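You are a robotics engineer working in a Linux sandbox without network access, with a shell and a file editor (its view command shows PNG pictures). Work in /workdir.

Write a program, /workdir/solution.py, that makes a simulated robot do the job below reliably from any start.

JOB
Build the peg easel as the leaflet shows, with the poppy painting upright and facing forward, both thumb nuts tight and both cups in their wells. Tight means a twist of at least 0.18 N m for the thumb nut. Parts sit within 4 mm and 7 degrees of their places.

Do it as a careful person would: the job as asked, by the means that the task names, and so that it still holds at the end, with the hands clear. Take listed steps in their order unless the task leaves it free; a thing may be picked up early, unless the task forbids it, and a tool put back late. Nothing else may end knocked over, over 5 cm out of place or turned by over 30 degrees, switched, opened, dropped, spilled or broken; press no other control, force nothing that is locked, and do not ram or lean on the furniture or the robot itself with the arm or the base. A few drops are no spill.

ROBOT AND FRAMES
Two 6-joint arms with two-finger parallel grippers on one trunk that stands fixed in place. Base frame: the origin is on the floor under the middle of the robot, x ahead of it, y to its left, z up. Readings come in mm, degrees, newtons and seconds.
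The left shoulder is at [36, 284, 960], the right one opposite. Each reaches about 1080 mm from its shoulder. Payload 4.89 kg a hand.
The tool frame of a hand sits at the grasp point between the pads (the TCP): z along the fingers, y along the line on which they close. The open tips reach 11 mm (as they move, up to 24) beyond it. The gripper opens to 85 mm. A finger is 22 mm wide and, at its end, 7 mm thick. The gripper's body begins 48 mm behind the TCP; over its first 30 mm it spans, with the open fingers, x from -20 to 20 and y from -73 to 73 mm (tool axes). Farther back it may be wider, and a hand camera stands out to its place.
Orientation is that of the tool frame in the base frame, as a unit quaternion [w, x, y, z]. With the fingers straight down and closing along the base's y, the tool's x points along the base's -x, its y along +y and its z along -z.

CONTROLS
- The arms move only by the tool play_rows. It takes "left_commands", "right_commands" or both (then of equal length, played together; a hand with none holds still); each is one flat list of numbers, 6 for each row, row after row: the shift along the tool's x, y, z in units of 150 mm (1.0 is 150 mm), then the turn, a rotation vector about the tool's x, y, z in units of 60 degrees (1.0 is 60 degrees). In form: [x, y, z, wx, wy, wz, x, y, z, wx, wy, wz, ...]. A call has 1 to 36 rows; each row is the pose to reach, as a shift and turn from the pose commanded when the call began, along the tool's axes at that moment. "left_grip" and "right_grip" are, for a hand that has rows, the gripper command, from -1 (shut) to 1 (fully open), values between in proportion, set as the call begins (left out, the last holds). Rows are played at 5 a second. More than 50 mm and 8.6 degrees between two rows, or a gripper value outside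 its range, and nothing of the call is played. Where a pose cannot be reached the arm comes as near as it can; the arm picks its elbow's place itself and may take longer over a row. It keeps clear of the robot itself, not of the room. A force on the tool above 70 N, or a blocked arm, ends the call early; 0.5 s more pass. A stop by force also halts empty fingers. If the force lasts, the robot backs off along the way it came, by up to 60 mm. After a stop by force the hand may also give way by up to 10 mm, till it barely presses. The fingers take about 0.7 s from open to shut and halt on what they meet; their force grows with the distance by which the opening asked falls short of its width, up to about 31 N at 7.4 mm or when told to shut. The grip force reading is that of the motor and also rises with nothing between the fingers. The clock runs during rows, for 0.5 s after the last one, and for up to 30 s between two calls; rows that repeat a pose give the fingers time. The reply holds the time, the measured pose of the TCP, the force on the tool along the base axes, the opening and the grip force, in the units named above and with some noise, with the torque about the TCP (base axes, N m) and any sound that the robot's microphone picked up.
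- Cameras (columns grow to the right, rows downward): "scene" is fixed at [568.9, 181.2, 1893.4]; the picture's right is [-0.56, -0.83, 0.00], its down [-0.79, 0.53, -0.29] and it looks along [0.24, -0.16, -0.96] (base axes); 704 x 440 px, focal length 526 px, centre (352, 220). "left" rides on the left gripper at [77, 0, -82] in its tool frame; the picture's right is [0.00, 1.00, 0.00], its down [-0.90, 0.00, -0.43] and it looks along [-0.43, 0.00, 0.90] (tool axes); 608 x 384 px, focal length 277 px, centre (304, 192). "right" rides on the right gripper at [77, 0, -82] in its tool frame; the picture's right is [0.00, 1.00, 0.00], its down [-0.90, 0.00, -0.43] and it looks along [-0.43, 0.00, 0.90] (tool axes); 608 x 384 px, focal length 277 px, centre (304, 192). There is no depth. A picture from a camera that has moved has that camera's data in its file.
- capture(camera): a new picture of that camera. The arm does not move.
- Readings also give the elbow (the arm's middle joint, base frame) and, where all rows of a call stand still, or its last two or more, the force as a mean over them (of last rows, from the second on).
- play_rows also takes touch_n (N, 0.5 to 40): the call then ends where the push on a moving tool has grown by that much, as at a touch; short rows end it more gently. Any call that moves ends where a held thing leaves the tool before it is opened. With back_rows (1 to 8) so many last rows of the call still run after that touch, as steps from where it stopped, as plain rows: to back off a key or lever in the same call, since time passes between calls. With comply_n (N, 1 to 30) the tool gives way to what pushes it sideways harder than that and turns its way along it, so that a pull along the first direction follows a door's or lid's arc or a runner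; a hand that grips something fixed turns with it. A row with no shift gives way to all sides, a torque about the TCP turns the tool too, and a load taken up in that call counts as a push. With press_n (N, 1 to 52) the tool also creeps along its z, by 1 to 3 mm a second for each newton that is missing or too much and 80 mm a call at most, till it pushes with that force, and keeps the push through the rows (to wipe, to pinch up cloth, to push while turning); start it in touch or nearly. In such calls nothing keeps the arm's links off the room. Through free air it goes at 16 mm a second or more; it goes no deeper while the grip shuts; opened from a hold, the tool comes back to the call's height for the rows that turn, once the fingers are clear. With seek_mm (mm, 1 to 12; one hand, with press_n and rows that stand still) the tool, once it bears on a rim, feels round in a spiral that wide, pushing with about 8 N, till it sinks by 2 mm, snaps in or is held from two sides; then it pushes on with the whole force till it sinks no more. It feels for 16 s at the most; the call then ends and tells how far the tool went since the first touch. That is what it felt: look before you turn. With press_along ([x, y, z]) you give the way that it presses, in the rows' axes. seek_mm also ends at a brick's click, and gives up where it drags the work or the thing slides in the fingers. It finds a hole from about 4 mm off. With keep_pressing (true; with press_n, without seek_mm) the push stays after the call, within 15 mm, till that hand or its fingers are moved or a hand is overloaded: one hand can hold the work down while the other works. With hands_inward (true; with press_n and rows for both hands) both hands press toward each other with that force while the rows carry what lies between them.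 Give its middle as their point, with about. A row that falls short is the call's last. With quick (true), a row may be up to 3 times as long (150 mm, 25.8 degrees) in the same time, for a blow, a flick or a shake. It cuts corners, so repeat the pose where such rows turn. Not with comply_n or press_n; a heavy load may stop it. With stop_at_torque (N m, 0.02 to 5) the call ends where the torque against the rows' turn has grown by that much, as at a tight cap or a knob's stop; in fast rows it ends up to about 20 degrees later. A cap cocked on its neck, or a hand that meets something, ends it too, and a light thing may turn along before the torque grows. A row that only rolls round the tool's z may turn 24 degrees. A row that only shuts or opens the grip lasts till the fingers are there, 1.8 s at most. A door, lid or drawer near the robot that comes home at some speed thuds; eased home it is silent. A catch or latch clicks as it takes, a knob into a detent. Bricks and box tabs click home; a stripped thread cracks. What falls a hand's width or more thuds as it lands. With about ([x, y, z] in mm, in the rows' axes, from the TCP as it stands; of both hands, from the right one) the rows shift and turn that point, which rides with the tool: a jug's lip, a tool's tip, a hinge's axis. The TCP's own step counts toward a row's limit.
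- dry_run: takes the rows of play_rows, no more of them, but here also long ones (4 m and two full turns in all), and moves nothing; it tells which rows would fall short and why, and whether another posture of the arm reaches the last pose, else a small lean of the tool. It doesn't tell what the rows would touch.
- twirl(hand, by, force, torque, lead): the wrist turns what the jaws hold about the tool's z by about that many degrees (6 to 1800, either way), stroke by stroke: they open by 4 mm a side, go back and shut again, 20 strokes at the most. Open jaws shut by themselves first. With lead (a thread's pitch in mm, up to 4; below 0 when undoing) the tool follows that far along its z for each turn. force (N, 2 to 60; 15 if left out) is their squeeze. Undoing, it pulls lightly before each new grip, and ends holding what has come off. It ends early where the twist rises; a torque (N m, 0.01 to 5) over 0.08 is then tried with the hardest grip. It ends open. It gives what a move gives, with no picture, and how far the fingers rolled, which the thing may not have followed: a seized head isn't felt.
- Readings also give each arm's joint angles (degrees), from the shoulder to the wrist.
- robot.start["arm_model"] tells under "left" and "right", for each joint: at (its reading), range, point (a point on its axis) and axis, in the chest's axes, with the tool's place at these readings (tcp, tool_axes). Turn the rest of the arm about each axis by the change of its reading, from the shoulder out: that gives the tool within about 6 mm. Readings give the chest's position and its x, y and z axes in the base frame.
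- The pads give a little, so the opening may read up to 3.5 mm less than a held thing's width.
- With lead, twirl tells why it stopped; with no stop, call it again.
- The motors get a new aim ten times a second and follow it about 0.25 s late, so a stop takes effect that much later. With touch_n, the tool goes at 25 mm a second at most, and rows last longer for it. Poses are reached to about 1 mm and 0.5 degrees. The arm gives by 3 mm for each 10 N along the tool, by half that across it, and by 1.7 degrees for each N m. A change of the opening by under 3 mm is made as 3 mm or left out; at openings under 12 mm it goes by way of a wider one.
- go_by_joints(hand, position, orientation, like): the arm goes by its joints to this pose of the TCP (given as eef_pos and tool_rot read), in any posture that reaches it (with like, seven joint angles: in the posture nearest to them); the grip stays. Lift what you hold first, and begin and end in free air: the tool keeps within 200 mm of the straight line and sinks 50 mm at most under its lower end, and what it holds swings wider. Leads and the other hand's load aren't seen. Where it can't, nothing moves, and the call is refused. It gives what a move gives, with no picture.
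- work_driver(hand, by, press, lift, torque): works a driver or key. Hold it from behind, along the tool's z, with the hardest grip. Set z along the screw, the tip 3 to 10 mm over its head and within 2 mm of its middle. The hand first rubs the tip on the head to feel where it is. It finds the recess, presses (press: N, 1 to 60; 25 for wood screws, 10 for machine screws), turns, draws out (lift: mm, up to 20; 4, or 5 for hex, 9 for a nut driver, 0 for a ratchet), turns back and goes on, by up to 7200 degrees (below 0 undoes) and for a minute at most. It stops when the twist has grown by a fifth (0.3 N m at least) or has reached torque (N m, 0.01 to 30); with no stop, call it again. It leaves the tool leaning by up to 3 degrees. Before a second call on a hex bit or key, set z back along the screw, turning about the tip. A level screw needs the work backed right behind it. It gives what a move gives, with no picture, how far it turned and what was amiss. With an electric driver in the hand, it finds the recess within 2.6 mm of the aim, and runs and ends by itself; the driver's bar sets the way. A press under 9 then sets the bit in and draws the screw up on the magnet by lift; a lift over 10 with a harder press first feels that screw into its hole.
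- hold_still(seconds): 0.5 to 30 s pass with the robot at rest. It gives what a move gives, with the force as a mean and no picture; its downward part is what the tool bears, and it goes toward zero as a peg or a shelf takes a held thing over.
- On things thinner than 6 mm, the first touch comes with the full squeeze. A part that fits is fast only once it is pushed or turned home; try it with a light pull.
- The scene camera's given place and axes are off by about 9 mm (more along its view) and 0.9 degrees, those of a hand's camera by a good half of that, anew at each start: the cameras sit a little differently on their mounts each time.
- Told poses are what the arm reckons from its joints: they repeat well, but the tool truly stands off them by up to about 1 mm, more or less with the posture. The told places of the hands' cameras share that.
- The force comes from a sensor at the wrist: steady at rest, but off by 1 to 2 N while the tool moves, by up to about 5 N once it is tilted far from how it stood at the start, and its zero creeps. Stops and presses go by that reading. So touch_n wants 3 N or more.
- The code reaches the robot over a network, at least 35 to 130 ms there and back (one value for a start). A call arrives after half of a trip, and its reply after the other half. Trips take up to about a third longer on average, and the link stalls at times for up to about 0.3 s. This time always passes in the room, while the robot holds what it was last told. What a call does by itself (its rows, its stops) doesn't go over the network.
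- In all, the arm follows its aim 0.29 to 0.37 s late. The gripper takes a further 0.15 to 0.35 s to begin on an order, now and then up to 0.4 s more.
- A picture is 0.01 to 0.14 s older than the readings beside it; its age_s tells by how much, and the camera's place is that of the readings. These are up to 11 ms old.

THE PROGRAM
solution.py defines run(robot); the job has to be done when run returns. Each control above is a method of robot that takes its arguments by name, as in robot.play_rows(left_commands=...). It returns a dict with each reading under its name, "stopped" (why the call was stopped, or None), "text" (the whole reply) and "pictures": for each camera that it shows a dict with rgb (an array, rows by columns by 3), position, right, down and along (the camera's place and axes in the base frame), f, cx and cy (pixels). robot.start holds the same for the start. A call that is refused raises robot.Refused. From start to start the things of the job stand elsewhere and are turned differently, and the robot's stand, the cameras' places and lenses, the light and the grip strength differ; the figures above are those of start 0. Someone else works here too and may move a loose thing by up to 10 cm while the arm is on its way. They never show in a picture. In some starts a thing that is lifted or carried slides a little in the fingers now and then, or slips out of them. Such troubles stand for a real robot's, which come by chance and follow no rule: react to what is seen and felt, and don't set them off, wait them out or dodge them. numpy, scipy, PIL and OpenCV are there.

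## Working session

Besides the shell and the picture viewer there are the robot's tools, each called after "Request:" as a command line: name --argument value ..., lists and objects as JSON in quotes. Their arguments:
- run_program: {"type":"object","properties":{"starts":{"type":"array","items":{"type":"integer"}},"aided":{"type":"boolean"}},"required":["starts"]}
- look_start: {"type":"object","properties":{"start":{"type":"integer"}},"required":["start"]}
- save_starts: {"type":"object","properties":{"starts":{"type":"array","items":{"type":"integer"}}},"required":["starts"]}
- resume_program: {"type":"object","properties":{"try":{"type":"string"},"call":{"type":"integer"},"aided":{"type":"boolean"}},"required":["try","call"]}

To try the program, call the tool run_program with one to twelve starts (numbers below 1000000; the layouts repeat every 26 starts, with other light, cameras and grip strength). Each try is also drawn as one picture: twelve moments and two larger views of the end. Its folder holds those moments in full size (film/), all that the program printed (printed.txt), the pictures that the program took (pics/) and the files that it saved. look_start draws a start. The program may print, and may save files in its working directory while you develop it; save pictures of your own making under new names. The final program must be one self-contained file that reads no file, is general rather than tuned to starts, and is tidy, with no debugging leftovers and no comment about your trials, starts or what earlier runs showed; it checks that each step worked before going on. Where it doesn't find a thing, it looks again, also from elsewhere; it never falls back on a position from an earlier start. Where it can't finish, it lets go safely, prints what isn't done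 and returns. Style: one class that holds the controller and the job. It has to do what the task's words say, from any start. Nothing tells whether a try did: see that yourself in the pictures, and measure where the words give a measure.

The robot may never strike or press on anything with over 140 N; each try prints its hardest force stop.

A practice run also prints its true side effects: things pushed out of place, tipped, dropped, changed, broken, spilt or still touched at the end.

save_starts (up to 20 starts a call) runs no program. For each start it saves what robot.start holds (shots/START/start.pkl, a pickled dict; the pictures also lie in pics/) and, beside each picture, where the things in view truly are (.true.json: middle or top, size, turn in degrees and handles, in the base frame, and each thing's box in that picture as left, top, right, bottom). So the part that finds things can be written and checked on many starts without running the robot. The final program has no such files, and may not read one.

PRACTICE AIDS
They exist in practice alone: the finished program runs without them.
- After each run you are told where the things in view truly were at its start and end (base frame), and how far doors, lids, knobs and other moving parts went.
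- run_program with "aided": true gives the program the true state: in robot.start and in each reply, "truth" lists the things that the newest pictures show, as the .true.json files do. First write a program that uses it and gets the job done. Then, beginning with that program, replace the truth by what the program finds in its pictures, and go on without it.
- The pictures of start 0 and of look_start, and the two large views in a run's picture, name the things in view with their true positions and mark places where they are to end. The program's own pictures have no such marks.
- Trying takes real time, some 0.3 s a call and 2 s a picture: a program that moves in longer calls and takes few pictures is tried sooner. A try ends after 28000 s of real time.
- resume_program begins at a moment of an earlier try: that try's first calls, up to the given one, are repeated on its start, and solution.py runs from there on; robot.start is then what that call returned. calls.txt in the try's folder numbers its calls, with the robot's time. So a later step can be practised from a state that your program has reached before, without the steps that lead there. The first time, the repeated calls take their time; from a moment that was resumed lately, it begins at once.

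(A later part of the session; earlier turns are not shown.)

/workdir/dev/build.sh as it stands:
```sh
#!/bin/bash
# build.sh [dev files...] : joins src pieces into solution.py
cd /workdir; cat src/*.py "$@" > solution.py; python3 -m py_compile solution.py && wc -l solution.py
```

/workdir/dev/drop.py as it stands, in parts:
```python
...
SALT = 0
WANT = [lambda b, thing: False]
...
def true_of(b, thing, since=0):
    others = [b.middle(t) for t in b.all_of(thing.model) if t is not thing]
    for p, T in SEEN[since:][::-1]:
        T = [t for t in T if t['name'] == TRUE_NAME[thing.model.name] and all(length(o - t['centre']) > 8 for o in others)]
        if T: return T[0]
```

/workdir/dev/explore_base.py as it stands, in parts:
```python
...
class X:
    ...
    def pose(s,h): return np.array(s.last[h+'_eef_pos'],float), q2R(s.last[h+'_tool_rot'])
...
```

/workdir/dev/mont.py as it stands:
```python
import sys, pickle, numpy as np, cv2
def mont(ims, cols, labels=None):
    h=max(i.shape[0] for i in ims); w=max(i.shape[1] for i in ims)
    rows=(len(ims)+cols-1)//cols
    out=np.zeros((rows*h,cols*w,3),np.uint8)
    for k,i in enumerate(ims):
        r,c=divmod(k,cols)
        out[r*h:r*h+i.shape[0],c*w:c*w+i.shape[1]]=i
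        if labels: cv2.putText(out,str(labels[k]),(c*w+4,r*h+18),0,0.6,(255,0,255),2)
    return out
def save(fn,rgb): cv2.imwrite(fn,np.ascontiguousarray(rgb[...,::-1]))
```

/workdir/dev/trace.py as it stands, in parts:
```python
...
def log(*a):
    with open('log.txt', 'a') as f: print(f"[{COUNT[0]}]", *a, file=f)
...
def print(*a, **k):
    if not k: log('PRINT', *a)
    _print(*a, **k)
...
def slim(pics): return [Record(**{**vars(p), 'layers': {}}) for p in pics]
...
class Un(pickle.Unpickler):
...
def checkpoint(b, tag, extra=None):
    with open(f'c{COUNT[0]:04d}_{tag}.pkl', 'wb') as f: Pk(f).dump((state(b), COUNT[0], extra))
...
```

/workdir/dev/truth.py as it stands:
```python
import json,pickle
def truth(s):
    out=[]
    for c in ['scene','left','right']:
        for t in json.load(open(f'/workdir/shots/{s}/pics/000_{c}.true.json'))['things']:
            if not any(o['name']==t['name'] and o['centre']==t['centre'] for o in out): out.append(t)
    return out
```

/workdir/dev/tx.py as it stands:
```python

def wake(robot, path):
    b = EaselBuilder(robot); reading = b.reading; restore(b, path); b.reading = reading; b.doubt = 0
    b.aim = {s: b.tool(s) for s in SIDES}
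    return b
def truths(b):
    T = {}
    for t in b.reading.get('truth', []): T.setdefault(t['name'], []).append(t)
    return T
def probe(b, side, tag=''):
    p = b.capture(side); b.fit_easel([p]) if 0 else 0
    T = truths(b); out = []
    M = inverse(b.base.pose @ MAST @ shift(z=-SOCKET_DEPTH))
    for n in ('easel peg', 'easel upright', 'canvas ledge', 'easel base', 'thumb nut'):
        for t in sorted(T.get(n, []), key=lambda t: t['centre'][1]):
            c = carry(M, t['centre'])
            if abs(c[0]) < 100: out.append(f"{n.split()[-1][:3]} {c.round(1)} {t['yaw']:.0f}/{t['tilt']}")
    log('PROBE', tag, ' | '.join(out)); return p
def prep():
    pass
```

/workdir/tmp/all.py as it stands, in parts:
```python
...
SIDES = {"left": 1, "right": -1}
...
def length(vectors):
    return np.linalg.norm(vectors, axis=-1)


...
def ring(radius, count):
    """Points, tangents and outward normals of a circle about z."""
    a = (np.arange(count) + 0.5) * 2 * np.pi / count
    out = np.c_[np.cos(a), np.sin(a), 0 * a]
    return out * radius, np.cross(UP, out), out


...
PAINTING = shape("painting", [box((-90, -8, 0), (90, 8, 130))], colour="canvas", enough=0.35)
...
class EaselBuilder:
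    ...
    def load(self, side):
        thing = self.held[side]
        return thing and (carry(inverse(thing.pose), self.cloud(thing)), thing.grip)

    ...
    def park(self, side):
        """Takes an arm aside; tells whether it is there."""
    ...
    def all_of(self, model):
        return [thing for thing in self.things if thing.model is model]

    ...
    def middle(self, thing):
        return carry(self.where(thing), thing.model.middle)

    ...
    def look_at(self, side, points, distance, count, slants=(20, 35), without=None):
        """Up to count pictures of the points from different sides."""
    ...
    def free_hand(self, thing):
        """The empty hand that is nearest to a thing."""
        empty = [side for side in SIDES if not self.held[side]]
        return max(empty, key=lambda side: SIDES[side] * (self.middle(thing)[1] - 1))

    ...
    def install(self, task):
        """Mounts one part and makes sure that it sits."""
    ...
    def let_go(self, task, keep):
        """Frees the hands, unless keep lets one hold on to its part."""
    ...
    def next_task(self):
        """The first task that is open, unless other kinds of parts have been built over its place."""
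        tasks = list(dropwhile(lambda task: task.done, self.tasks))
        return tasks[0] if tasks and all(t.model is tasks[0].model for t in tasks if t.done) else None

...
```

```bash
cd /workdir; cat src/30_see.py
```

```text
    # ------------------------------------------------------------ pictures and edge fitting

    def capture(self, side):
        """A picture of a hand's camera; the hand's aim is set to where the camera's place says it is."""
        shot = self.call("capture", camera=side)["pictures"][side]
        told, other = frame(shot["position"], shot["along"], shot["down"]) @ self.trim[side], OTHER[side]
        self.aim[side] = told @ inverse(LENS)
        return Record(side=side, rgb=np.asarray(shot["rgb"]), f=shot["f"], gap=self.gap(side), layers={},
                      centre=np.array([shot["cx"], shot["cy"]]) - 0.5, told=told, error=EYE, tools=dict(self.aim),
                      read=self.tool(side) @ LENS, other=self.body(other, self.aim[other], self.gap(other)))

    def trim_cameras(self, pictures):
        """Takes out a steady offset between the place that a camera tells and the one that its hand's pose gives."""
        for side in SIDES:
            own = [picture for picture in pictures if picture.side == side]
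            slopes = np.reshape([np.c_[p.told[:3, :3], np.eye(3)] for p in own], (-1, 6))
            errors = np.ravel([(p.read - p.told)[:3, 3] for p in own])
            offset = np.linalg.solve(slopes.T @ slopes + np.diag([0.02] * 3 + [0.2] * 3), slopes.T @ errors)[:3]
            if length(offset) > 0.9:
                self.trim[side], self.aim[side] = shift(*offset), self.tool(side)
                for picture in own:
                    picture.told = picture.told @ self.trim[side]

    def balance_cameras(self, pictures):
        """Takes out each camera's colour cast and dimness, by the table's top: it is bluer than what lies on it."""
        x, y = self.grid(self.window() + [[120, 0], [-70, 0]], 10.0)
        points = np.c_[x.ravel(), y.ravel(), np.full(x.size, self.table.height)]
        for side in {picture.side for picture in pictures}:
            colours = np.vstack([self.shown_at(p, "colours", points)[self.in_sight(p, points)]
                                 for p in pictures if p.side == side])
            order = np.argsort((colours[:, 2] + 4) / (colours[:, 0] + 4))
            gains = TABLE_COLOUR / np.median(colours[order[len(order) * 3 // 4:]], axis=0)
            self.gains[side] = gains / min(gains[1], 1)
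        for picture in pictures:
            picture.layers.clear()

    def lens(self, picture):
        return picture.told @ self.mount[picture.side] @ picture.error

    def layer(self, picture, name):
        """A picture prepared for one purpose: how much it shows of some colour, or a mask of the fingers or of the
        backdrop (the floor and wide grey faces, against which a cup's colour tells nothing)."""
        if name not in picture.layers:
            if name == "fingers":
                mask = finger_mask(picture.gap, LENS @ self.mount[picture.side], picture)
                image = cv2.dilate(mask, np.ones((7, 7), np.uint8))
            elif name == "backdrop":
                lens, pixels = self.lens(picture), np.dstack(np.indices(picture.rgb.shape[:2])[::-1])
                sights = np.dstack([(pixels - picture.centre) / picture.f, np.ones(pixels.shape[:2])]) @ lens[:3, :3].T
                depths = (lens[2, 3] - self.table.height) / np.maximum(-sights[..., 2], 0.01)
                ahead = lens[0, 3] + sights[..., 0] * depths
                grey = np.uint8(self.layer(picture, "metal") > 0.4)
                wide = cv2.morphologyEx(grey, cv2.MORPH_OPEN, np.ones((61, 61), np.uint8))
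                image = np.float32(cv2.dilate(wide | (ahead < (self.table.near or 0)), np.ones((5, 5), np.uint8)))
            else:
                image = cv2.GaussianBlur(balanced(picture.rgb, self.gains[picture.side]), (0, 0), 0.7)
                r, g, b = cv2.split(image + 4)
                if name == "red":
                    image = np.clip(13 * (r - 2 * g + b) / (r + g + b) - 0.75, 0, 1)
                elif name == "brass":
                    glare = (g > 0.955 * r) & (r > 0.93 * g) & (g > 190) & (b < 0.9 * g)
                    image = np.maximum(np.clip(10 * (g - b) / (g + b) - 2.2, 0, 1) * (r > 0.9 * g), glare)
                elif name in ("wood", "board"):
                    image = r + g - 1.6 * b
                elif name == "metal":
                    r, g, b = cv2.split(np.log(cv2.GaussianBlur(image, (0, 0), 1.0) + 8))
                    pink, warm = (r + b) / 2 - g, r - b
                    table = min(np.percentile(np.r_[0, pink[(warm < 0.15) & (g > 4.6)]], 25), -0.04)
                    image = np.float32(np.clip(60 * (pink - table - 0.022), 0, 1) * np.clip(12 * (0.24 - warm), 0, 1))
                elif name == "rim":
                    image = np.maximum(b - cv2.GaussianBlur(b, (0, 0), 1.6), 0)
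                elif name == "canvas":
                    image = b
            picture.layers[name] = image
        return picture.layers[name]

    def shown_at(self, picture, name, points):
        return sample(self.layer(picture, name), project(picture, self.lens(picture), points[None])[0])[0]

    def pose_in(self, picture, thing):
        for side, held in self.held.items():
            if held is thing:
                return picture.tools[side] @ thing.grip
        return self.where(thing)

    def unblocked(self, eye, points, balls, poses):
        """Which points can be seen from eye past an arm's balls and past things, given as pairs of model and pose."""
        rays = points - eye
        balls = balls[(balls[:, 3] > 3) & (length(balls[:, :3] - eye) - balls[:, 3] < length(rays).max(initial=0))]
        along = np.clip(rays @ (balls[:, :3] - eye).T / (rays ** 2).sum(1)[:, None], 0, 1)
        free = (length(eye + along[..., None] * rays[:, None] - balls[:, :3]) > balls[:, 3] + 1).all(1)
        for model, pose in poses:
            middle = carry(pose, model.middle) - eye
            along = np.clip(rays @ middle / (rays ** 2).sum(1), 0, 1)
            if model is not BOARD and (length(along[:, None] * rays - middle) < model.radius).any():
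                for place, half, is_rod in model.solids:
                    free &= ~hidden(points, eye, pose @ place, half, is_rod)
        return free

    def in_sight(self, picture, points, without=None, border=4):
        """Which points the picture shows, hidden neither by an arm nor by a thing other than without."""
        lens = self.lens(picture)
        pixels, depth = project(picture, lens, points)
        size = np.array(picture.rgb.shape[1::-1])
        seen = (depth > 25) & (depth < 650) & ((pixels > border) & (pixels < size - 1 - border)).all(-1)
        u, v = np.int32(np.clip(pixels, 0, size - 1) + 0.5).T
        seen &= self.layer(picture, "fingers")[v, u] == 0
        if seen.any():
            poses = [(t.model, self.pose_in(picture, t)) for t in self.things if t is not without]
            seen[seen] = self.unblocked(lens[:3, 3], points[seen], picture.other, poses)
        return seen

    def match(self, picture, thing, reach, slack=0):
        """The edges of the picture within reach pixels of a thing's outline, shifted as a whole by up to slack."""
        pose, lens, model = self.pose_in(picture, thing), self.lens(picture), thing.model
        points, tangents, out, kinds = outline(model, carry(inverse(pose), lens[:3, 3]), picture.f)
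        world = carry(pose, points)
        is_floor = (kinds == 0) & (model is CUP and 2 in kinds)
        seen = self.in_sight(picture, world + 20 * is_floor[:, None] * unit(lens[:3, 3] - world), thing)
        if seen.sum() < 5:
            return None
        points, world, kinds = points[seen], world[seen], kinds[seen]
        pixels = project(picture, lens, world)[0]
        along = unit(project(picture, lens, carry(pose, points + tangents[seen]))[0] - pixels)
        normals = along[:, ::-1] * [1, -1]
        outward = project(picture, lens, carry(pose, points + out[seen]))[0] - pixels
        normals *= np.where((outward * normals).sum(1) < 0, -1, 1)[:, None]
        steps = np.arange(-reach - slack - 2, reach + slack + 2.1, 0.5)
        spots = pixels[:, None] + steps[:, None] * normals[:, None]

        def slope(name):
            profile = sum(sample(self.layer(picture, name), spots + k * along[:, None]) for k in (-0.8, 0.8))
            return (profile[:, :-2] - profile[:, 2:]) / 2

        colours = slope("colours")
        strength = length(colours)
        if model.colour == "wood":
            strength *= np.where((colours @ [1, 1, -1.6] < 0) & (kinds[:, None] > 0), 0.4, 1)
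        elif model.colour in ("red", "brass"):
            tinted = np.clip(cv2.blur(slope(model.colour), (7, 1)) * 8, 0.3, 2)
            strength *= np.choose(kinds[:, None], [1, tinted, colours.sum(2) > 0])
        shiny = model is CUP and pose[2, 2] > 0.6 and 2 in kinds
        if shiny:
            strength = np.where(kinds[:, None] == 2, 2 * sample(self.layer(picture, "rim"), spots)[:, 1:-1], strength)
        steps, rows = steps[1:-1], np.arange(len(points))
        centres = np.zeros(len(points))
        if slack:
            shifts = np.indices((2 * slack + 1,) * 2).reshape(2, -1).T - slack
            shifts = shifts[length(shifts) <= slack]
            soft = cv2.blur(np.float32(strength / (strength + 20)), (5, 1))
            votes = soft[rows, np.int32(np.round((shifts @ normals.T - steps[0]) * 2))].mean(1)
            centres = normals @ shifts[np.argmax(votes * (1 - 0.1 * length(shifts) / slack))]
        inner = strength[:, 1:-1]
        peaks = (inner >= strength[:, :-2]) & (inner > strength[:, 2:])
        best = 1 + np.argmax(peaks * inner * np.exp(-((steps[1:-1] - centres[:, None]) / reach) ** 2), axis=1)
        before, top, after = (strength[rows, best + k] for k in (-1, 0, 1))
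        offsets = steps[best] + np.clip(0.25 * (after - before) / np.maximum(2 * top - before - after, 1e-3), -1, 1)
        found = peaks[rows, best - 1] & (top > 6) & (np.abs(offsets - centres) < reach + 0.5)
        worth = np.choose(kinds, [0.4, 0.1, 1.0] if shiny else [0.4, 0.5, 0.7] if model is CUP else [0.5, 1.0, 2.5])
        raised = (world[:, 2] > self.table.height + BOARD_THICKNESS + 3) | (model is BOARD)
        return Record(picture=picture, thing=thing, points=points, normals=normals, offsets=offsets,
                      pixels=pixels + offsets[:, None] * normals, weights=found * np.minimum(top / 18, 1),
                      worth=worth * np.where(raised, 1, 0.3))

    def unknown(self, owner, key, spread, pivot=EYE):
        """An unknown of a fit: the pose owner[key] may be off by about spread (mm, degrees) in the axes of pivot."""
        return Record(owner=owner, key=key, spread=np.array(spread, float), pivot=pivot, start=owner[key],
                      x=np.zeros(6), thing=None)

    def freedom(self, thing, spread, pivot=None):
        """The unknown for a thing's grip, seat or pose, as it is held, mounted or loose."""
        if self.is_held(thing):
            key, middle = "grip", shift(z=12)
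        elif thing.seat is not None:
            key, middle = "seat", thing.seat
        else:
            key, middle = "pose", shift(*carry(thing.pose, thing.model.middle))
        unknown = self.unknown(vars(thing), key, spread, middle if pivot is None else pivot)
        unknown.thing = thing
        return unknown

    def drifts(self, pictures):
        """The unknowns for how far the arms' postures put the cameras off, against that of the first picture."""
        for picture in pictures:
            picture.error = EYE
        return [self.unknown(vars(p), "error", [1.2, 1.2, 1.2, 0.15, 0.15, 0.15]) for p in pictures[1:]]

    def residuals(self, match, unknowns):
        """Pixel errors of matched edges and their slopes over the unknowns."""
        picture, thing = match.picture, match.thing
        pose, lens = self.pose_in(picture, thing), self.lens(picture)
        world = carry(pose, match.points)
        pixels, depth = project(picture, lens, world)
        errors = ((pixels - match.pixels) * match.normals).sum(1)
        inward = -((pixels - picture.centre) * match.normals).sum(1)
        push = np.c_[match.normals * picture.f, inward] / depth[:, None] @ lens[:3, :3].T
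        slopes = np.zeros((len(errors), 6 * len(unknowns)))
        for k, unknown in enumerate(unknowns):
            if unknown.owner is vars(picture) or unknown.key == picture.side:
                sign, pivot = -1, lens
            elif unknown.thing is thing:
                sign, pivot = 1, pose @ inverse(getattr(thing, unknown.key)) @ unknown.pivot @ shift(*unknown.x[:3])
            elif unknown.thing is not None and unknown.thing.model is BASE and thing.seat is not None:
                sign, pivot = 1, unknown.pivot @ shift(*unknown.x[:3])
            else:
                continue
            lever = np.radians(np.cross(world - pivot[:3, 3], push))
            slopes[:, 6 * k:6 * k + 6] = sign * np.c_[push @ pivot[:3, :3], lever @ pivot[:3, :3]]
        return errors, slopes

    def fit(self, pictures, unknowns, reaches=(5, 3, 2, 1.5), slack=0, also=()):
        """Adjusts the unknowns till the outlines of their things (and of also) lie on the pictures' edges."""
        things = [u.thing for u in unknowns if u.thing] + list(also)
        prior = np.concatenate([0.5 / u.spread for u in unknowns]) ** 2
        for stage, reach in enumerate(reaches):
            matches = [self.match(p, t, reach, 0 if stage else slack) for p in pictures for t in things]
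            matches = [m for m in matches if m]
            if not matches:
                break
            trust = np.concatenate([m.weights for m in matches])
            for scale in (2 + slack * (not stage), 0.6, 0.35, 0.35):
                errors, slopes = (np.concatenate(p) for p in zip(*(self.residuals(m, unknowns) for m in matches)))
                weighted = slopes.T * trust / (1 + (errors / (scale * reach)) ** 2) ** 2
                x = np.concatenate([u.x for u in unknowns])
                x -= np.linalg.solve(weighted @ slopes + np.diag(prior), weighted @ errors + prior * x)
                for unknown, part in zip(unknowns, x.reshape(-1, 6)):
                    unknown.x = part
                    step = unknown.pivot @ twist(part) @ inverse(unknown.pivot)
                    unknown.owner[unknown.key] = step @ unknown.start if unknown.thing else unknown.start @ step
        for side, thing in self.held.items():
            if thing:
                thing.pose = self.aim[side] @ thing.grip

    def agreement(self, pictures, thing, tolerance=1.0):
        """The share of a thing's outline that lies on edges of the pictures, and how many points tell."""
        hits, total = 0.0, 0.0
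        for match in filter(None, (self.match(picture, thing, 2.5) for picture in pictures)):
            hits += (match.worth * match.weights * np.exp(-(match.offsets / (1.3 * tolerance)) ** 4)).sum()
            total += match.worth.sum()
        return hits / (total + 3), total
```

```bash
cd /workdir; ls runs/065_start2023/pics | grep png | awk -F_ '$1>=385 && $1<=470' | tr '\n' ' '; python3 - <<'E'
import cv2,numpy as np,glob
fs=[f for f in sorted(glob.glob('/workdir/runs/065_start2023/pics/*.png')) if 402<=int(f.split('/')[-1].split('_')[0])<=412]
print(fs)
ims=[cv2.resize(cv2.imread(f),None,fx=1.25,fy=1.25) for f in fs[:4]]
while len(ims)<4: ims.append(ims[0]*0)
cv2.imwrite('/workdir/tmp/v1.png',np.vstack([np.hstack(ims[:2]),np.hstack(ims[2:])]))
E
```

```text
389_right.png 393_right.png 395_right.png 396_left.png 402_right.png 403_left.png 405_right.png 406_left.png 414_left.png 417_left.png 420_right.png 423_right.png 427_right.png 433_right.png 442_left.png 447_left.png 451_right.png 453_right.png 455_right.png 464_left.png 466_left.png 469_left.png ['/workdir/runs/065_start2023/pics/402_right.png', '/workdir/runs/065_start2023/pics/403_left.png', '/workdir/runs/065_start2023/pics/405_right.png', '/workdir/runs/065_start2023/pics/406_left.png']
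```

View /workdir/tmp/v1.png

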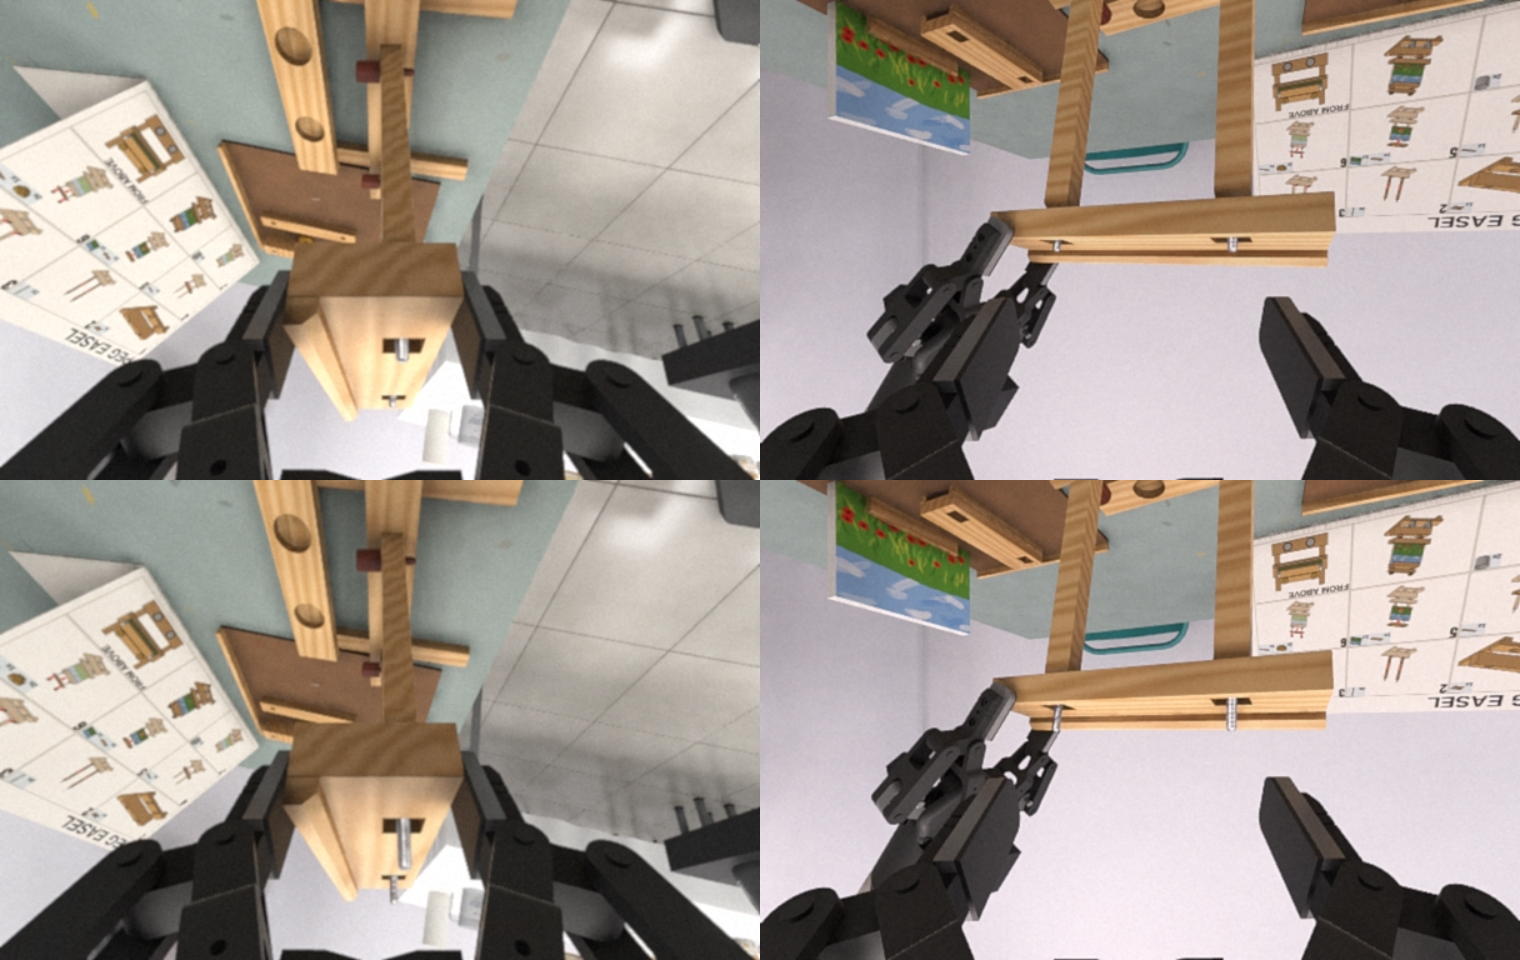

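```bash
cd /workdir; python3 - <<'E'
import cv2,numpy as np,glob
fs=[f for f in sorted(glob.glob('/workdir/runs/065_start2023/pics/*.png')) if 447<=int(f.split('/')[-1].split('_')[0])<=455]
print(fs)
ims=[cv2.resize(cv2.imread(f),None,fx=1.25,fy=1.25) for f in fs[:4]]
while len(ims)<4: ims.append(ims[0]*0)
cv2.imwrite('/workdir/tmp/v1.png',np.vstack([np.hstack(ims[:2]),np.hstack(ims[2:])]))
E
grep -n "" runs/065_start2023/calls.txt | sed -n '384,392p' | cut -c1-150
```

```text
['/workdir/runs/065_start2023/pics/447_left.png', '/workdir/runs/065_start2023/pics/451_right.png', '/workdir/runs/065_start2023/pics/453_right.png', '/workdir/runs/065_start2023/pics/455_right.png']
384:384 762.9 s play_rows
385:385 764.5 s play_rows
386:386 766.0 s play_rows
387:387 766.0 s capture
388:388 768.8 s play_rows
389:389 770.8 s play_rows
390:390 772.4 s play_rows
391:391 776.4 s play_rows
392:392 778.6 s play_rows
```

View /workdir/tmp/v1.png

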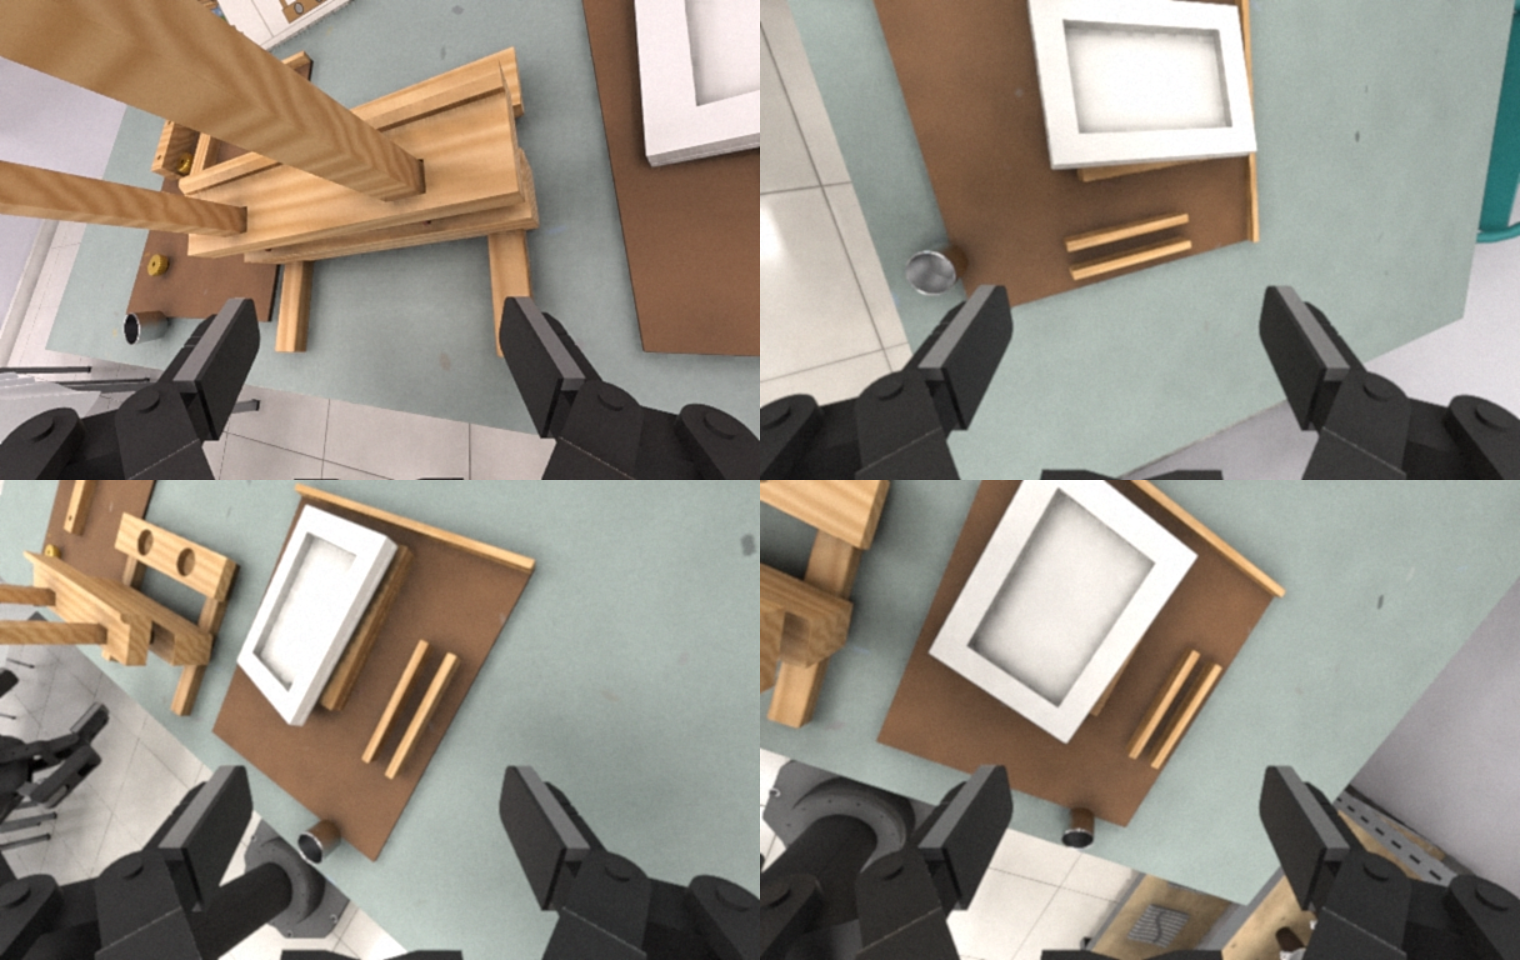

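```bash
cd /workdir; cp -r src tmp/src_bak9; cat >> dev/tx.py <<'E'

def find_check(robot, tags=('install', 'recover', 'case', 'move')):
    import glob, re
    t, out = robot.start['t'], []
    for f in sorted(glob.glob('/workdir/runs/0[6-9]*/c0*.pkl') + glob.glob('/workdir/runs/[1-9]*/c*.pkl'), reverse=True):
        if f.split('_')[-1][:-4] not in tags: continue
        try: st = Un(open(f, 'rb')).load()[0] if abs(_time_of(f) - t) < 0.3 else None
        except Exception as e: st = None
        if st and all(length(np.subtract(st['reading'][s + '_eef_pos'], robot.start[s + '_eef_pos'])) < 1.5 for s in SIDES): return f
    raise RuntimeError('no checkpoint')
_T = {}
def _time_of(f):
    d, n = os.path.dirname(f), int(os.path.basename(f)[1:].split('_')[0])
    if d not in _T: _T[d] = {int(l.split()[0]): float(l.split()[1]) for l in open(d + '/calls.txt') if l.split()[0].isdigit()}
    return _T[d].get(n, -99)
E
cat > dev/t1.py <<'E'

def run(robot):
    global RNG
    f = find_check(robot); b = wake(robot, f); log('from', f)
    RNG = np.random.default_rng(int(robot.start['t'] * 10) + SALT)
    WANT[0] = lambda b, thing: thing.model is PAINTING
    task = b.next_task()
    try: b.install(task)
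    except Setback as e: log(e)
    WANT[0] = lambda b, thing: False
    b.let_go(task, True)
    for s in SIDES: b.park(s)
    thing = b.all_of(PAINTING)[0]
    centre = np.r_[b.middle(thing)[:2], 750]
    around = centre + np.vstack([ring(70, 8)[0], ring(130, 8)[0]])
    pictures = b.look_at(b.free_hand(thing), around, 330, 3, (10, 25), thing)
    T = true_of(b, thing); log('TRUE', T, 'near', b.table.near, 'base', b.base.pose[:2, 3])
    checkpoint(b, 'case', (slim(pictures), T))
E
dev/build.sh dev/trace.py dev/drop.py dev/tx.py dev/t1.py; grep -H "=== install painting" runs/065_*/log.txt | cut -c1-70; head -3 runs/065_start2020/calls.txt
```

```text
2692 solution.py
runs/065_start2020/log.txt:[440] === install painting t 969.0 real 166
runs/065_start2021/log.txt:[398] === install painting t 870.2 real 141
runs/065_start2022/log.txt:[390] === install painting t 839.8 real 140
runs/065_start2023/log.txt:[372] === install painting t 739.3 real 130
runs/065_start2024/log.txt:[481] === install painting t 1033.7 real 17
runs/065_start2025/log.txt:[414] === install painting t 915.4 real 153
runs/065_start2026/log.txt:[460] === install painting t 944.4 real 152
runs/065_start2027/log.txt:[407] === install painting t 884.6 real 149
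runs/065_start2028/log.txt:[395] === install painting t 809.9 real 132
runs/065_start2029/log.txt:[442] === install painting t 938.6 real 165
runs/065_start2030/log.txt:[414] === install painting t 929.4 real 148
runs/065_start5011/log.txt:[399] === install painting t 873.7 real 136
1 2.2 s play_rows
2 5.9 s play_rows
3 6.0 s capture
```

Request:
resume_program --try "065_start2020" --call 440 --aided true

```text
start 2020: the program ran to its end; ended at 1035 s after 32 calls; force stops 0; side effects: none; picture: runs/066_start2020/film.png
truly, at the start (base frame, mm): easel base middle [929.0, -140.0, 770.0], turned 7.0 degrees; easel upright middle [913.0, 105.0, 754.0], turned -90.0 degrees; easel peg middle [771.0, 232.0, 754.0], turned 118.0 degrees; dipper cup middle [764.0, 165.0, 761.0], turned 94.0 degrees; easel upright middle [913.0, 49.0, 754.0], turned -90.0 degrees; easel peg middle [926.0, 210.0, 754.0], turned 174.0 degrees; dipper cup middle [802.0, -384.0, 761.0], turned -114.0 degrees; canvas ledge middle [910.0, -316.0, 760.0], turned 0.0 degrees; poppy field painting middle [910.0, -500.0, 811.0], turned 180.0 degrees; top canvas holder middle [955.0, -406.0, 757.0], turned 0.0 degrees; head rail middle [950.0, 165.0, 754.0], turned 0.0 degrees; thumb nut middle [787.0, 290.0, 747.0], turned 28.0 degrees; thumb nut middle [850.0, 237.0, 753.0], turned 79.0 degrees; ledge parts board middle [910.0, -405.0, 753.0], turned -90.0 degrees
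truly, at the end (base frame, mm): easel base middle [829.0, -114.0, 770.0], turned 77.0 degrees; easel upright middle [808.0, -47.0, 892.0], turned 77.0 degrees; dipper cup middle [764.0, 165.0, 761.0], turned 95.0 degrees; easel upright middle [780.0, -164.0, 892.0], turned 77.0 degrees; dipper cup middle [802.0, -384.0, 761.0], turned -114.0 degrees; canvas ledge middle [816.0, -110.0, 838.0], turned 77.0 degrees; poppy field painting middle [933.0, -246.0, 772.0], turned 152.0 degrees; top canvas holder middle [955.0, -406.0, 757.0], turned 0.0 degrees; head rail middle [950.0, 165.0, 754.0], turned 0.0 degrees; thumb nut middle [787.0, 290.0, 747.0], turned 28.0 degrees; thumb nut middle [850.0, 237.0, 753.0], turned 79.0 degrees; ledge parts board middle [910.0, -405.0, 753.0], turned -90.0 degrees
```

```bash
cd /workdir; d=$(ls -d runs/* | tail -1); echo $d; grep -E "from|DROP|TRUE|SETB" $d/log.txt | cut -c1-400
```

```text
runs/066_start2020
[440] from /workdir/runs/065_start2020/c0440_install.pkl
[456] DROP painting at [ 886.76 -299.73 1012.11] row 12 of 26
[458] SETBACK in travel : dropped on purpose
[472] TRUE {'name': 'poppy field painting', 'centre': [933.0, -246.0, 772.0], 'size': [180.0, 16.0, 130.0], 'yaw': 152.0, 'tilt': 93, 'foot_top_z': [743.0, 801.0]} near 710.6175536305725 base [ 830.11 -113.39]
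```

```bash
cd /workdir; ls runs | tail -3; tail -3 solution.py; ls runs/066_start2020
```

```text
065_start2030
065_start5011
066_start2020
    pictures = b.look_at(b.free_hand(thing), around, 330, 3, (10, 25), thing)
    T = true_of(b, thing); log('TRUE', T, 'near', b.table.near, 'base', b.base.pose[:2, 3])
    checkpoint(b, 'case', (slim(pictures), T))
c0440_install.pkl
c0472_case.pkl
calls.txt
film
film.png
log.txt
o0446_inspect_painting.jpg
o0455_grip.jpg
pics
printed.txt
solution.py
```

Request:
resume_program --try "065_start2021" --call 398 --aided true

```text
start 2021: the program ran to its end; ended at 933 s after 31 calls; force stops 0; side effects: none; picture: runs/067_start2021/film.png
truly, at the start (base frame, mm): easel base middle [907.0, -18.0, 770.0], turned -88.0 degrees; easel upright middle [863.0, 205.0, 754.0], turned -90.0 degrees; easel peg middle [719.0, 312.0, 754.0], turned 68.0 degrees; dipper cup middle [701.0, 252.0, 759.0], turned -58.0 degrees; easel upright middle [863.0, 149.0, 754.0], turned -90.0 degrees; easel peg middle [950.0, 374.0, 754.0], turned -13.0 degrees; dipper cup middle [704.0, -225.0, 758.0], turned 159.0 degrees; canvas ledge middle [867.0, -209.0, 760.0], turned -5.0 degrees; poppy field painting middle [852.0, -393.0, 811.0], turned 175.0 degrees; top canvas holder middle [824.0, -300.0, 757.0], turned -177.0 degrees; head rail middle [897.0, 256.0, 754.0], turned 176.0 degrees; thumb nut middle [873.0, 308.0, 753.0], turned -81.0 degrees; thumb nut middle [754.0, 383.0, 747.0], turned 119.0 degrees; ledge parts board middle [860.0, -298.0, 753.0], turned -95.0 degrees
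truly, at the end (base frame, mm): easel base middle [802.0, -7.0, 770.0], turned 88.0 degrees; easel upright middle [769.0, 54.0, 892.0], turned 88.0 degrees; dipper cup middle [701.0, 252.0, 759.0], turned -58.0 degrees; easel upright middle [765.0, -66.0, 892.0], turned 88.0 degrees; dipper cup middle [704.0, -225.0, 758.0], turned 159.0 degrees; canvas ledge middle [789.0, -7.0, 838.0], turned 88.0 degrees; poppy field painting middle [842.0, -411.0, 762.0], turned 172.0 degrees; top canvas holder middle [824.0, -302.0, 757.0], turned -177.0 degrees; head rail middle [897.0, 256.0, 754.0], turned 176.0 degrees; thumb nut middle [873.0, 308.0, 753.0], turned -81.0 degrees; thumb nut middle [754.0, 383.0, 747.0], turned 119.0 degrees; ledge parts board middle [860.0, -298.0, 753.0], turned -95.0 degrees
```

Request:
resume_program --try "065_start2022" --call 390 --aided true

```text
start 2022: the program ran to its end; ended at 907 s after 31 calls; force stops 0; side effects: none; picture: runs/068_start2022/film.png
truly, at the start (base frame, mm): easel base middle [817.0, 32.0, 770.0], turned -93.0 degrees; easel upright middle [813.0, 255.0, 754.0], turned -90.0 degrees; easel peg middle [775.0, 439.0, 762.0], turned 178.0 degrees; dipper cup middle [695.0, 327.0, 761.0], turned -64.0 degrees; easel upright middle [813.0, 199.0, 754.0], turned -90.0 degrees; easel peg middle [843.0, 362.0, 754.0], turned 33.0 degrees; dipper cup middle [650.0, -325.0, 759.0], turned 133.0 degrees; canvas ledge middle [810.0, -166.0, 760.0], turned 0.0 degrees; poppy field painting middle [810.0, -350.0, 811.0], turned 180.0 degrees; top canvas holder middle [855.0, -256.0, 757.0], turned 0.0 degrees; head rail middle [850.0, 315.0, 754.0], turned 0.0 degrees; thumb nut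 middle [728.0, 432.0, 750.0], turned -176.0 degrees; thumb nut middle [915.0, 455.0, 747.0], turned 34.0 degrees; ledge parts board middle [810.0, -255.0, 753.0], turned -90.0 degrees; upright parts board middle [810.0, 295.0, 758.0], turned -90.0 degrees
truly, at the end (base frame, mm): easel base middle [758.0, 45.0, 770.0], turned 92.0 degrees; easel upright middle [720.0, 103.0, 892.0], turned 92.0 degrees; dipper cup middle [695.0, 327.0, 761.0], turned -64.0 degrees; easel upright middle [725.0, -16.0, 892.0], turned 92.0 degrees; dipper cup middle [650.0, -325.0, 759.0], turned 133.0 degrees; canvas ledge middle [745.0, 45.0, 838.0], turned 92.0 degrees; poppy field painting middle [908.0, -239.0, 777.0], turned -130.0 degrees; top canvas holder middle [855.0, -256.0, 757.0], turned 0.0 degrees; head rail middle [850.0, 315.0, 754.0], turned 0.0 degrees; thumb nut middle [728.0, 432.0, 750.0], turned -175.0 degrees; thumb nut middle [915.0, 455.0, 747.0], turned 34.0 degrees; ledge parts board middle [810.0, -255.0, 753.0], turned -90.0 degrees
```

Request:
resume_program --try "065_start2025" --call 414 --aided true

```text
start 2025: the program ran to its end; ended at 996 s after 36 calls; force stops 0; side effects: none; picture: runs/069_start2025/film.png
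truly, at the start (base frame, mm): easel base middle [882.0, 56.0, 770.0], turned -93.0 degrees; easel upright middle [813.0, 305.0, 754.0], turned -90.0 degrees; easel peg middle [797.0, 482.0, 762.0], turned -36.0 degrees; dipper cup middle [676.0, 370.0, 761.0], turned -21.0 degrees; easel upright middle [813.0, 249.0, 754.0], turned -90.0 degrees; easel peg middle [737.0, 486.0, 762.0], turned 52.0 degrees; dipper cup middle [652.0, -298.0, 759.0], turned 146.0 degrees; canvas ledge middle [810.0, -116.0, 760.0], turned 0.0 degrees; poppy field painting middle [810.0, -300.0, 811.0], turned -180.0 degrees; top canvas holder middle [841.0, -232.0, 757.0], turned 5.0 degrees; head rail middle [845.0, 346.0, 754.0], turned -1.0 degrees; thumb nut middle [889.0, 397.0, 753.0], turned -51.0 degrees; thumb nut middle [809.0, 392.0, 753.0], turned 8.0 degrees; ledge parts board middle [810.0, -205.0, 753.0], turned -90.0 degrees; upright parts board middle [810.0, 345.0, 758.0], turned -90.0 degrees
truly, at the end (base frame, mm): easel base middle [760.0, 88.0, 770.0], turned 98.0 degrees; easel upright middle [732.0, 24.0, 892.0], turned 98.0 degrees; dipper cup middle [676.0, 370.0, 761.0], turned -21.0 degrees; easel upright middle [717.0, 143.0, 892.0], turned 98.0 degrees; dipper cup middle [652.0, -298.0, 759.0], turned 146.0 degrees; canvas ledge middle [747.0, 87.0, 838.0], turned 98.0 degrees; poppy field painting middle [743.0, 49.0, 908.0], turned 96.0 degrees; top canvas holder middle [841.0, -232.0, 757.0], turned 5.0 degrees; head rail middle [845.0, 346.0, 754.0], turned -1.0 degrees; thumb nut middle [889.0, 397.0, 753.0], turned -50.0 degrees; thumb nut middle [809.0, 392.0, 753.0], turned 8.0 degrees; upright parts board middle [810.0, 345.0, 758.0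], turned -90.0 degrees; ledge parts board middle [810.0, -205.0, 753.0], turned -90.0 degrees
```

Request:
resume_program --try "065_start2027" --call 407 --aided true

```text
start 2027: the program ran to its end; ended at 947 s after 31 calls; force stops 0; side effects: none; picture: runs/070_start2027/film.png
truly, at the start (base frame, mm): easel base middle [818.0, -19.0, 770.0], turned -90.0 degrees; easel upright middle [813.0, 205.0, 754.0], turned -90.0 degrees; easel peg middle [843.0, 303.0, 754.0], turned 38.0 degrees; dipper cup middle [705.0, 270.0, 761.0], turned -90.0 degrees; easel upright middle [813.0, 149.0, 754.0], turned -90.0 degrees; easel peg middle [752.0, 304.0, 754.0], turned -22.0 degrees; dipper cup middle [721.0, -333.0, 761.0], turned -97.0 degrees; canvas ledge middle [834.0, -210.0, 760.0], turned -4.0 degrees; poppy field painting middle [812.0, -395.0, 811.0], turned 177.0 degrees; top canvas holder middle [862.0, -304.0, 757.0], turned -3.0 degrees; head rail middle [850.0, 265.0, 754.0], turned 0.0 degrees; thumb nut middle [713.0, 395.0, 747.0], turned -164.0 degrees; thumb nut middle [655.0, 321.0, 751.0], turned -98.0 degrees; ledge parts board middle [817.0, -300.0, 753.0], turned -93.0 degrees; upright parts board middle [810.0, 245.0, 758.0], turned -90.0 degrees
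truly, at the end (base frame, mm): easel base middle [760.0, -6.0, 770.0], turned 87.0 degrees; easel upright middle [728.0, 56.0, 892.0], turned 87.0 degrees; dipper cup middle [705.0, 270.0, 761.0], turned -90.0 degrees; easel upright middle [721.0, -64.0, 892.0], turned 87.0 degrees; dipper cup middle [712.0, -321.0, 761.0], turned -97.0 degrees; canvas ledge middle [747.0, -5.0, 838.0], turned 87.0 degrees; poppy field painting middle [814.0, -262.0, 774.0], turned -170.0 degrees; top canvas holder middle [862.0, -303.0, 757.0], turned -3.0 degrees; head rail middle [850.0, 265.0, 754.0], turned 0.0 degrees; thumb nut middle [713.0, 395.0, 747.0], turned -164.0 degrees; thumb nut middle [655.0, 321.0, 751.0], turned -98.0 degrees; ledge parts board middle [817.0, -300.0, 753.0], turned -93.0 degrees
```

Request:
resume_program --try "065_start2028" --call 395 --aided true

```text
start 2028: the program ran to its end; ended at 882 s after 35 calls; force stops 0; side effects: none; picture: runs/071_start2028/film.png
truly, at the start (base frame, mm): easel base middle [813.0, -14.0, 770.0], turned 0.0 degrees; easel upright middle [863.0, 205.0, 754.0], turned -90.0 degrees; easel peg middle [776.0, 379.0, 762.0], turned 1.0 degrees; dipper cup middle [703.0, 284.0, 759.0], turned 102.0 degrees; easel upright middle [863.0, 149.0, 754.0], turned -90.0 degrees; easel peg middle [819.0, 416.0, 748.0], turned 96.0 degrees; dipper cup middle [699.0, -348.0, 759.0], turned 149.0 degrees; canvas ledge middle [861.0, -203.0, 760.0], turned -1.0 degrees; poppy field painting middle [857.0, -387.0, 811.0], turned 179.0 degrees; top canvas holder middle [904.0, -294.0, 757.0], turned -1.0 degrees; head rail middle [900.0, 265.0, 754.0], turned 0.0 degrees; thumb nut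 middle [947.0, 404.0, 747.0], turned 102.0 degrees; thumb nut middle [882.0, 384.0, 747.0], turned 45.0 degrees; ledge parts board middle [859.0, -292.0, 753.0], turned -91.0 degrees; upright parts board middle [860.0, 245.0, 758.0], turned -90.0 degrees
truly, at the end (base frame, mm): easel base middle [798.0, -7.0, 770.0], turned 88.0 degrees; easel upright middle [766.0, 54.0, 892.0], turned 88.0 degrees; dipper cup middle [703.0, 284.0, 759.0], turned 102.0 degrees; easel upright middle [761.0, -66.0, 892.0], turned 88.0 degrees; dipper cup middle [699.0, -348.0, 759.0], turned 149.0 degrees; canvas ledge middle [786.0, -7.0, 838.0], turned 88.0 degrees; poppy field painting middle [912.0, -254.0, 774.0], turned -29.0 degrees; top canvas holder middle [904.0, -295.0, 757.0], turned 0.0 degrees; head rail middle [900.0, 265.0, 754.0], turned 0.0 degrees; thumb nut middle [947.0, 404.0, 747.0], turned 102.0 degrees; thumb nut middle [882.0, 384.0, 747.0], turned 45.0 degrees; ledge parts board middle [859.0, -292.0, 753.0], turned -91.0 degrees
```

```bash
cd /workdir; for d in runs/06[6-9]_* runs/07*; do echo $d; grep -E "DROP|TRUE \{" $d/log.txt | cut -c1-260; done; cat > tmp/cases.py <<'E'
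exec(open('/workdir/dev/lib.py').read())
rows=[]
for f in sorted(glob.glob('/workdir/runs/0[67]*/c*_case.pkl')):
    b,(P,T)=load(f)
    rows.append(np.hstack([cv2.resize(p.rgb,(380,240),interpolation=cv2.INTER_AREA) for p in (P+P)[:2]]))
while len(rows)%2: rows.append(rows[0]*0)
cv2.imwrite('/workdir/tmp/v1.png',np.vstack([np.hstack(rows[i:i+2]) for i in range(0,len(rows),2)])[...,::-1])
E
OMP_NUM_THREADS=1 python3 tmp/cases.py
```

```text
runs/066_start2020
[456] DROP painting at [ 886.76 -299.73 1012.11] row 12 of 26
[472] TRUE {'name': 'poppy field painting', 'centre': [933.0, -246.0, 772.0], 'size': [180.0, 16.0, 130.0], 'yaw': 152.0, 'tilt': 93, 'foot_top_z': [743.0, 801.0]} near 710.6175536305725 base [ 830.11 -113.39]
runs/067_start2021
[414] DROP painting at [ 865.97 -334.08  982.43] row 7 of 28
[429] TRUE {'name': 'poppy field painting', 'centre': [842.0, -411.0, 762.0], 'size': [180.0, 16.0, 130.0], 'yaw': 172.0, 'tilt': 102, 'foot_top_z': [740.0, 785.0]} near 659.8657231184723 base [802.7   -6.12]
runs/068_start2022
[404] DROP painting at [ 790.73  -95.43 1051.97] row 19 of 28
[421] TRUE {'name': 'poppy field painting', 'centre': [908.0, -239.0, 777.0], 'size': [180.0, 16.0, 130.0], 'yaw': -130.0, 'tilt': 90, 'foot_top_z': [769.0, 785.0]} near 610.3242329685168 base [757.91  44.19]
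runs/069_start2025
[428] DROP painting at [ 767.54   48.8  1023.4 ] row 24 of 29
[450] TRUE {'name': 'poppy field painting', 'centre': [743.0, 49.0, 908.0], 'size': [180.0, 16.0, 130.0], 'yaw': 96.0, 'tilt': 12, 'foot_top_z': [843.0, 974.0]} near 610.0376366755274 base [760.25  86.9 ]
runs/070_start2027
[425] DROP painting at [ 814.24 -377.63  864.89] row 2 of 25
[438] TRUE {'name': 'poppy field painting', 'centre': [814.0, -262.0, 774.0], 'size': [180.0, 16.0, 130.0], 'yaw': -170.0, 'tilt': 104, 'foot_top_z': [746.0, 802.0]} near 611.2427589463325 base [760.01  -4.78]
runs/071_start2028
[411] DROP painting at [ 833.32 -142.82 1007.85] row 20 of 28
[430] TRUE {'name': 'poppy field painting', 'centre': [912.0, -254.0, 774.0], 'size': [180.0, 16.0, 130.0], 'yaw': -29.0, 'tilt': 79, 'foot_top_z': [745.0, 803.0]} near 661.2871632434671 base [797.3  -8.7]
```

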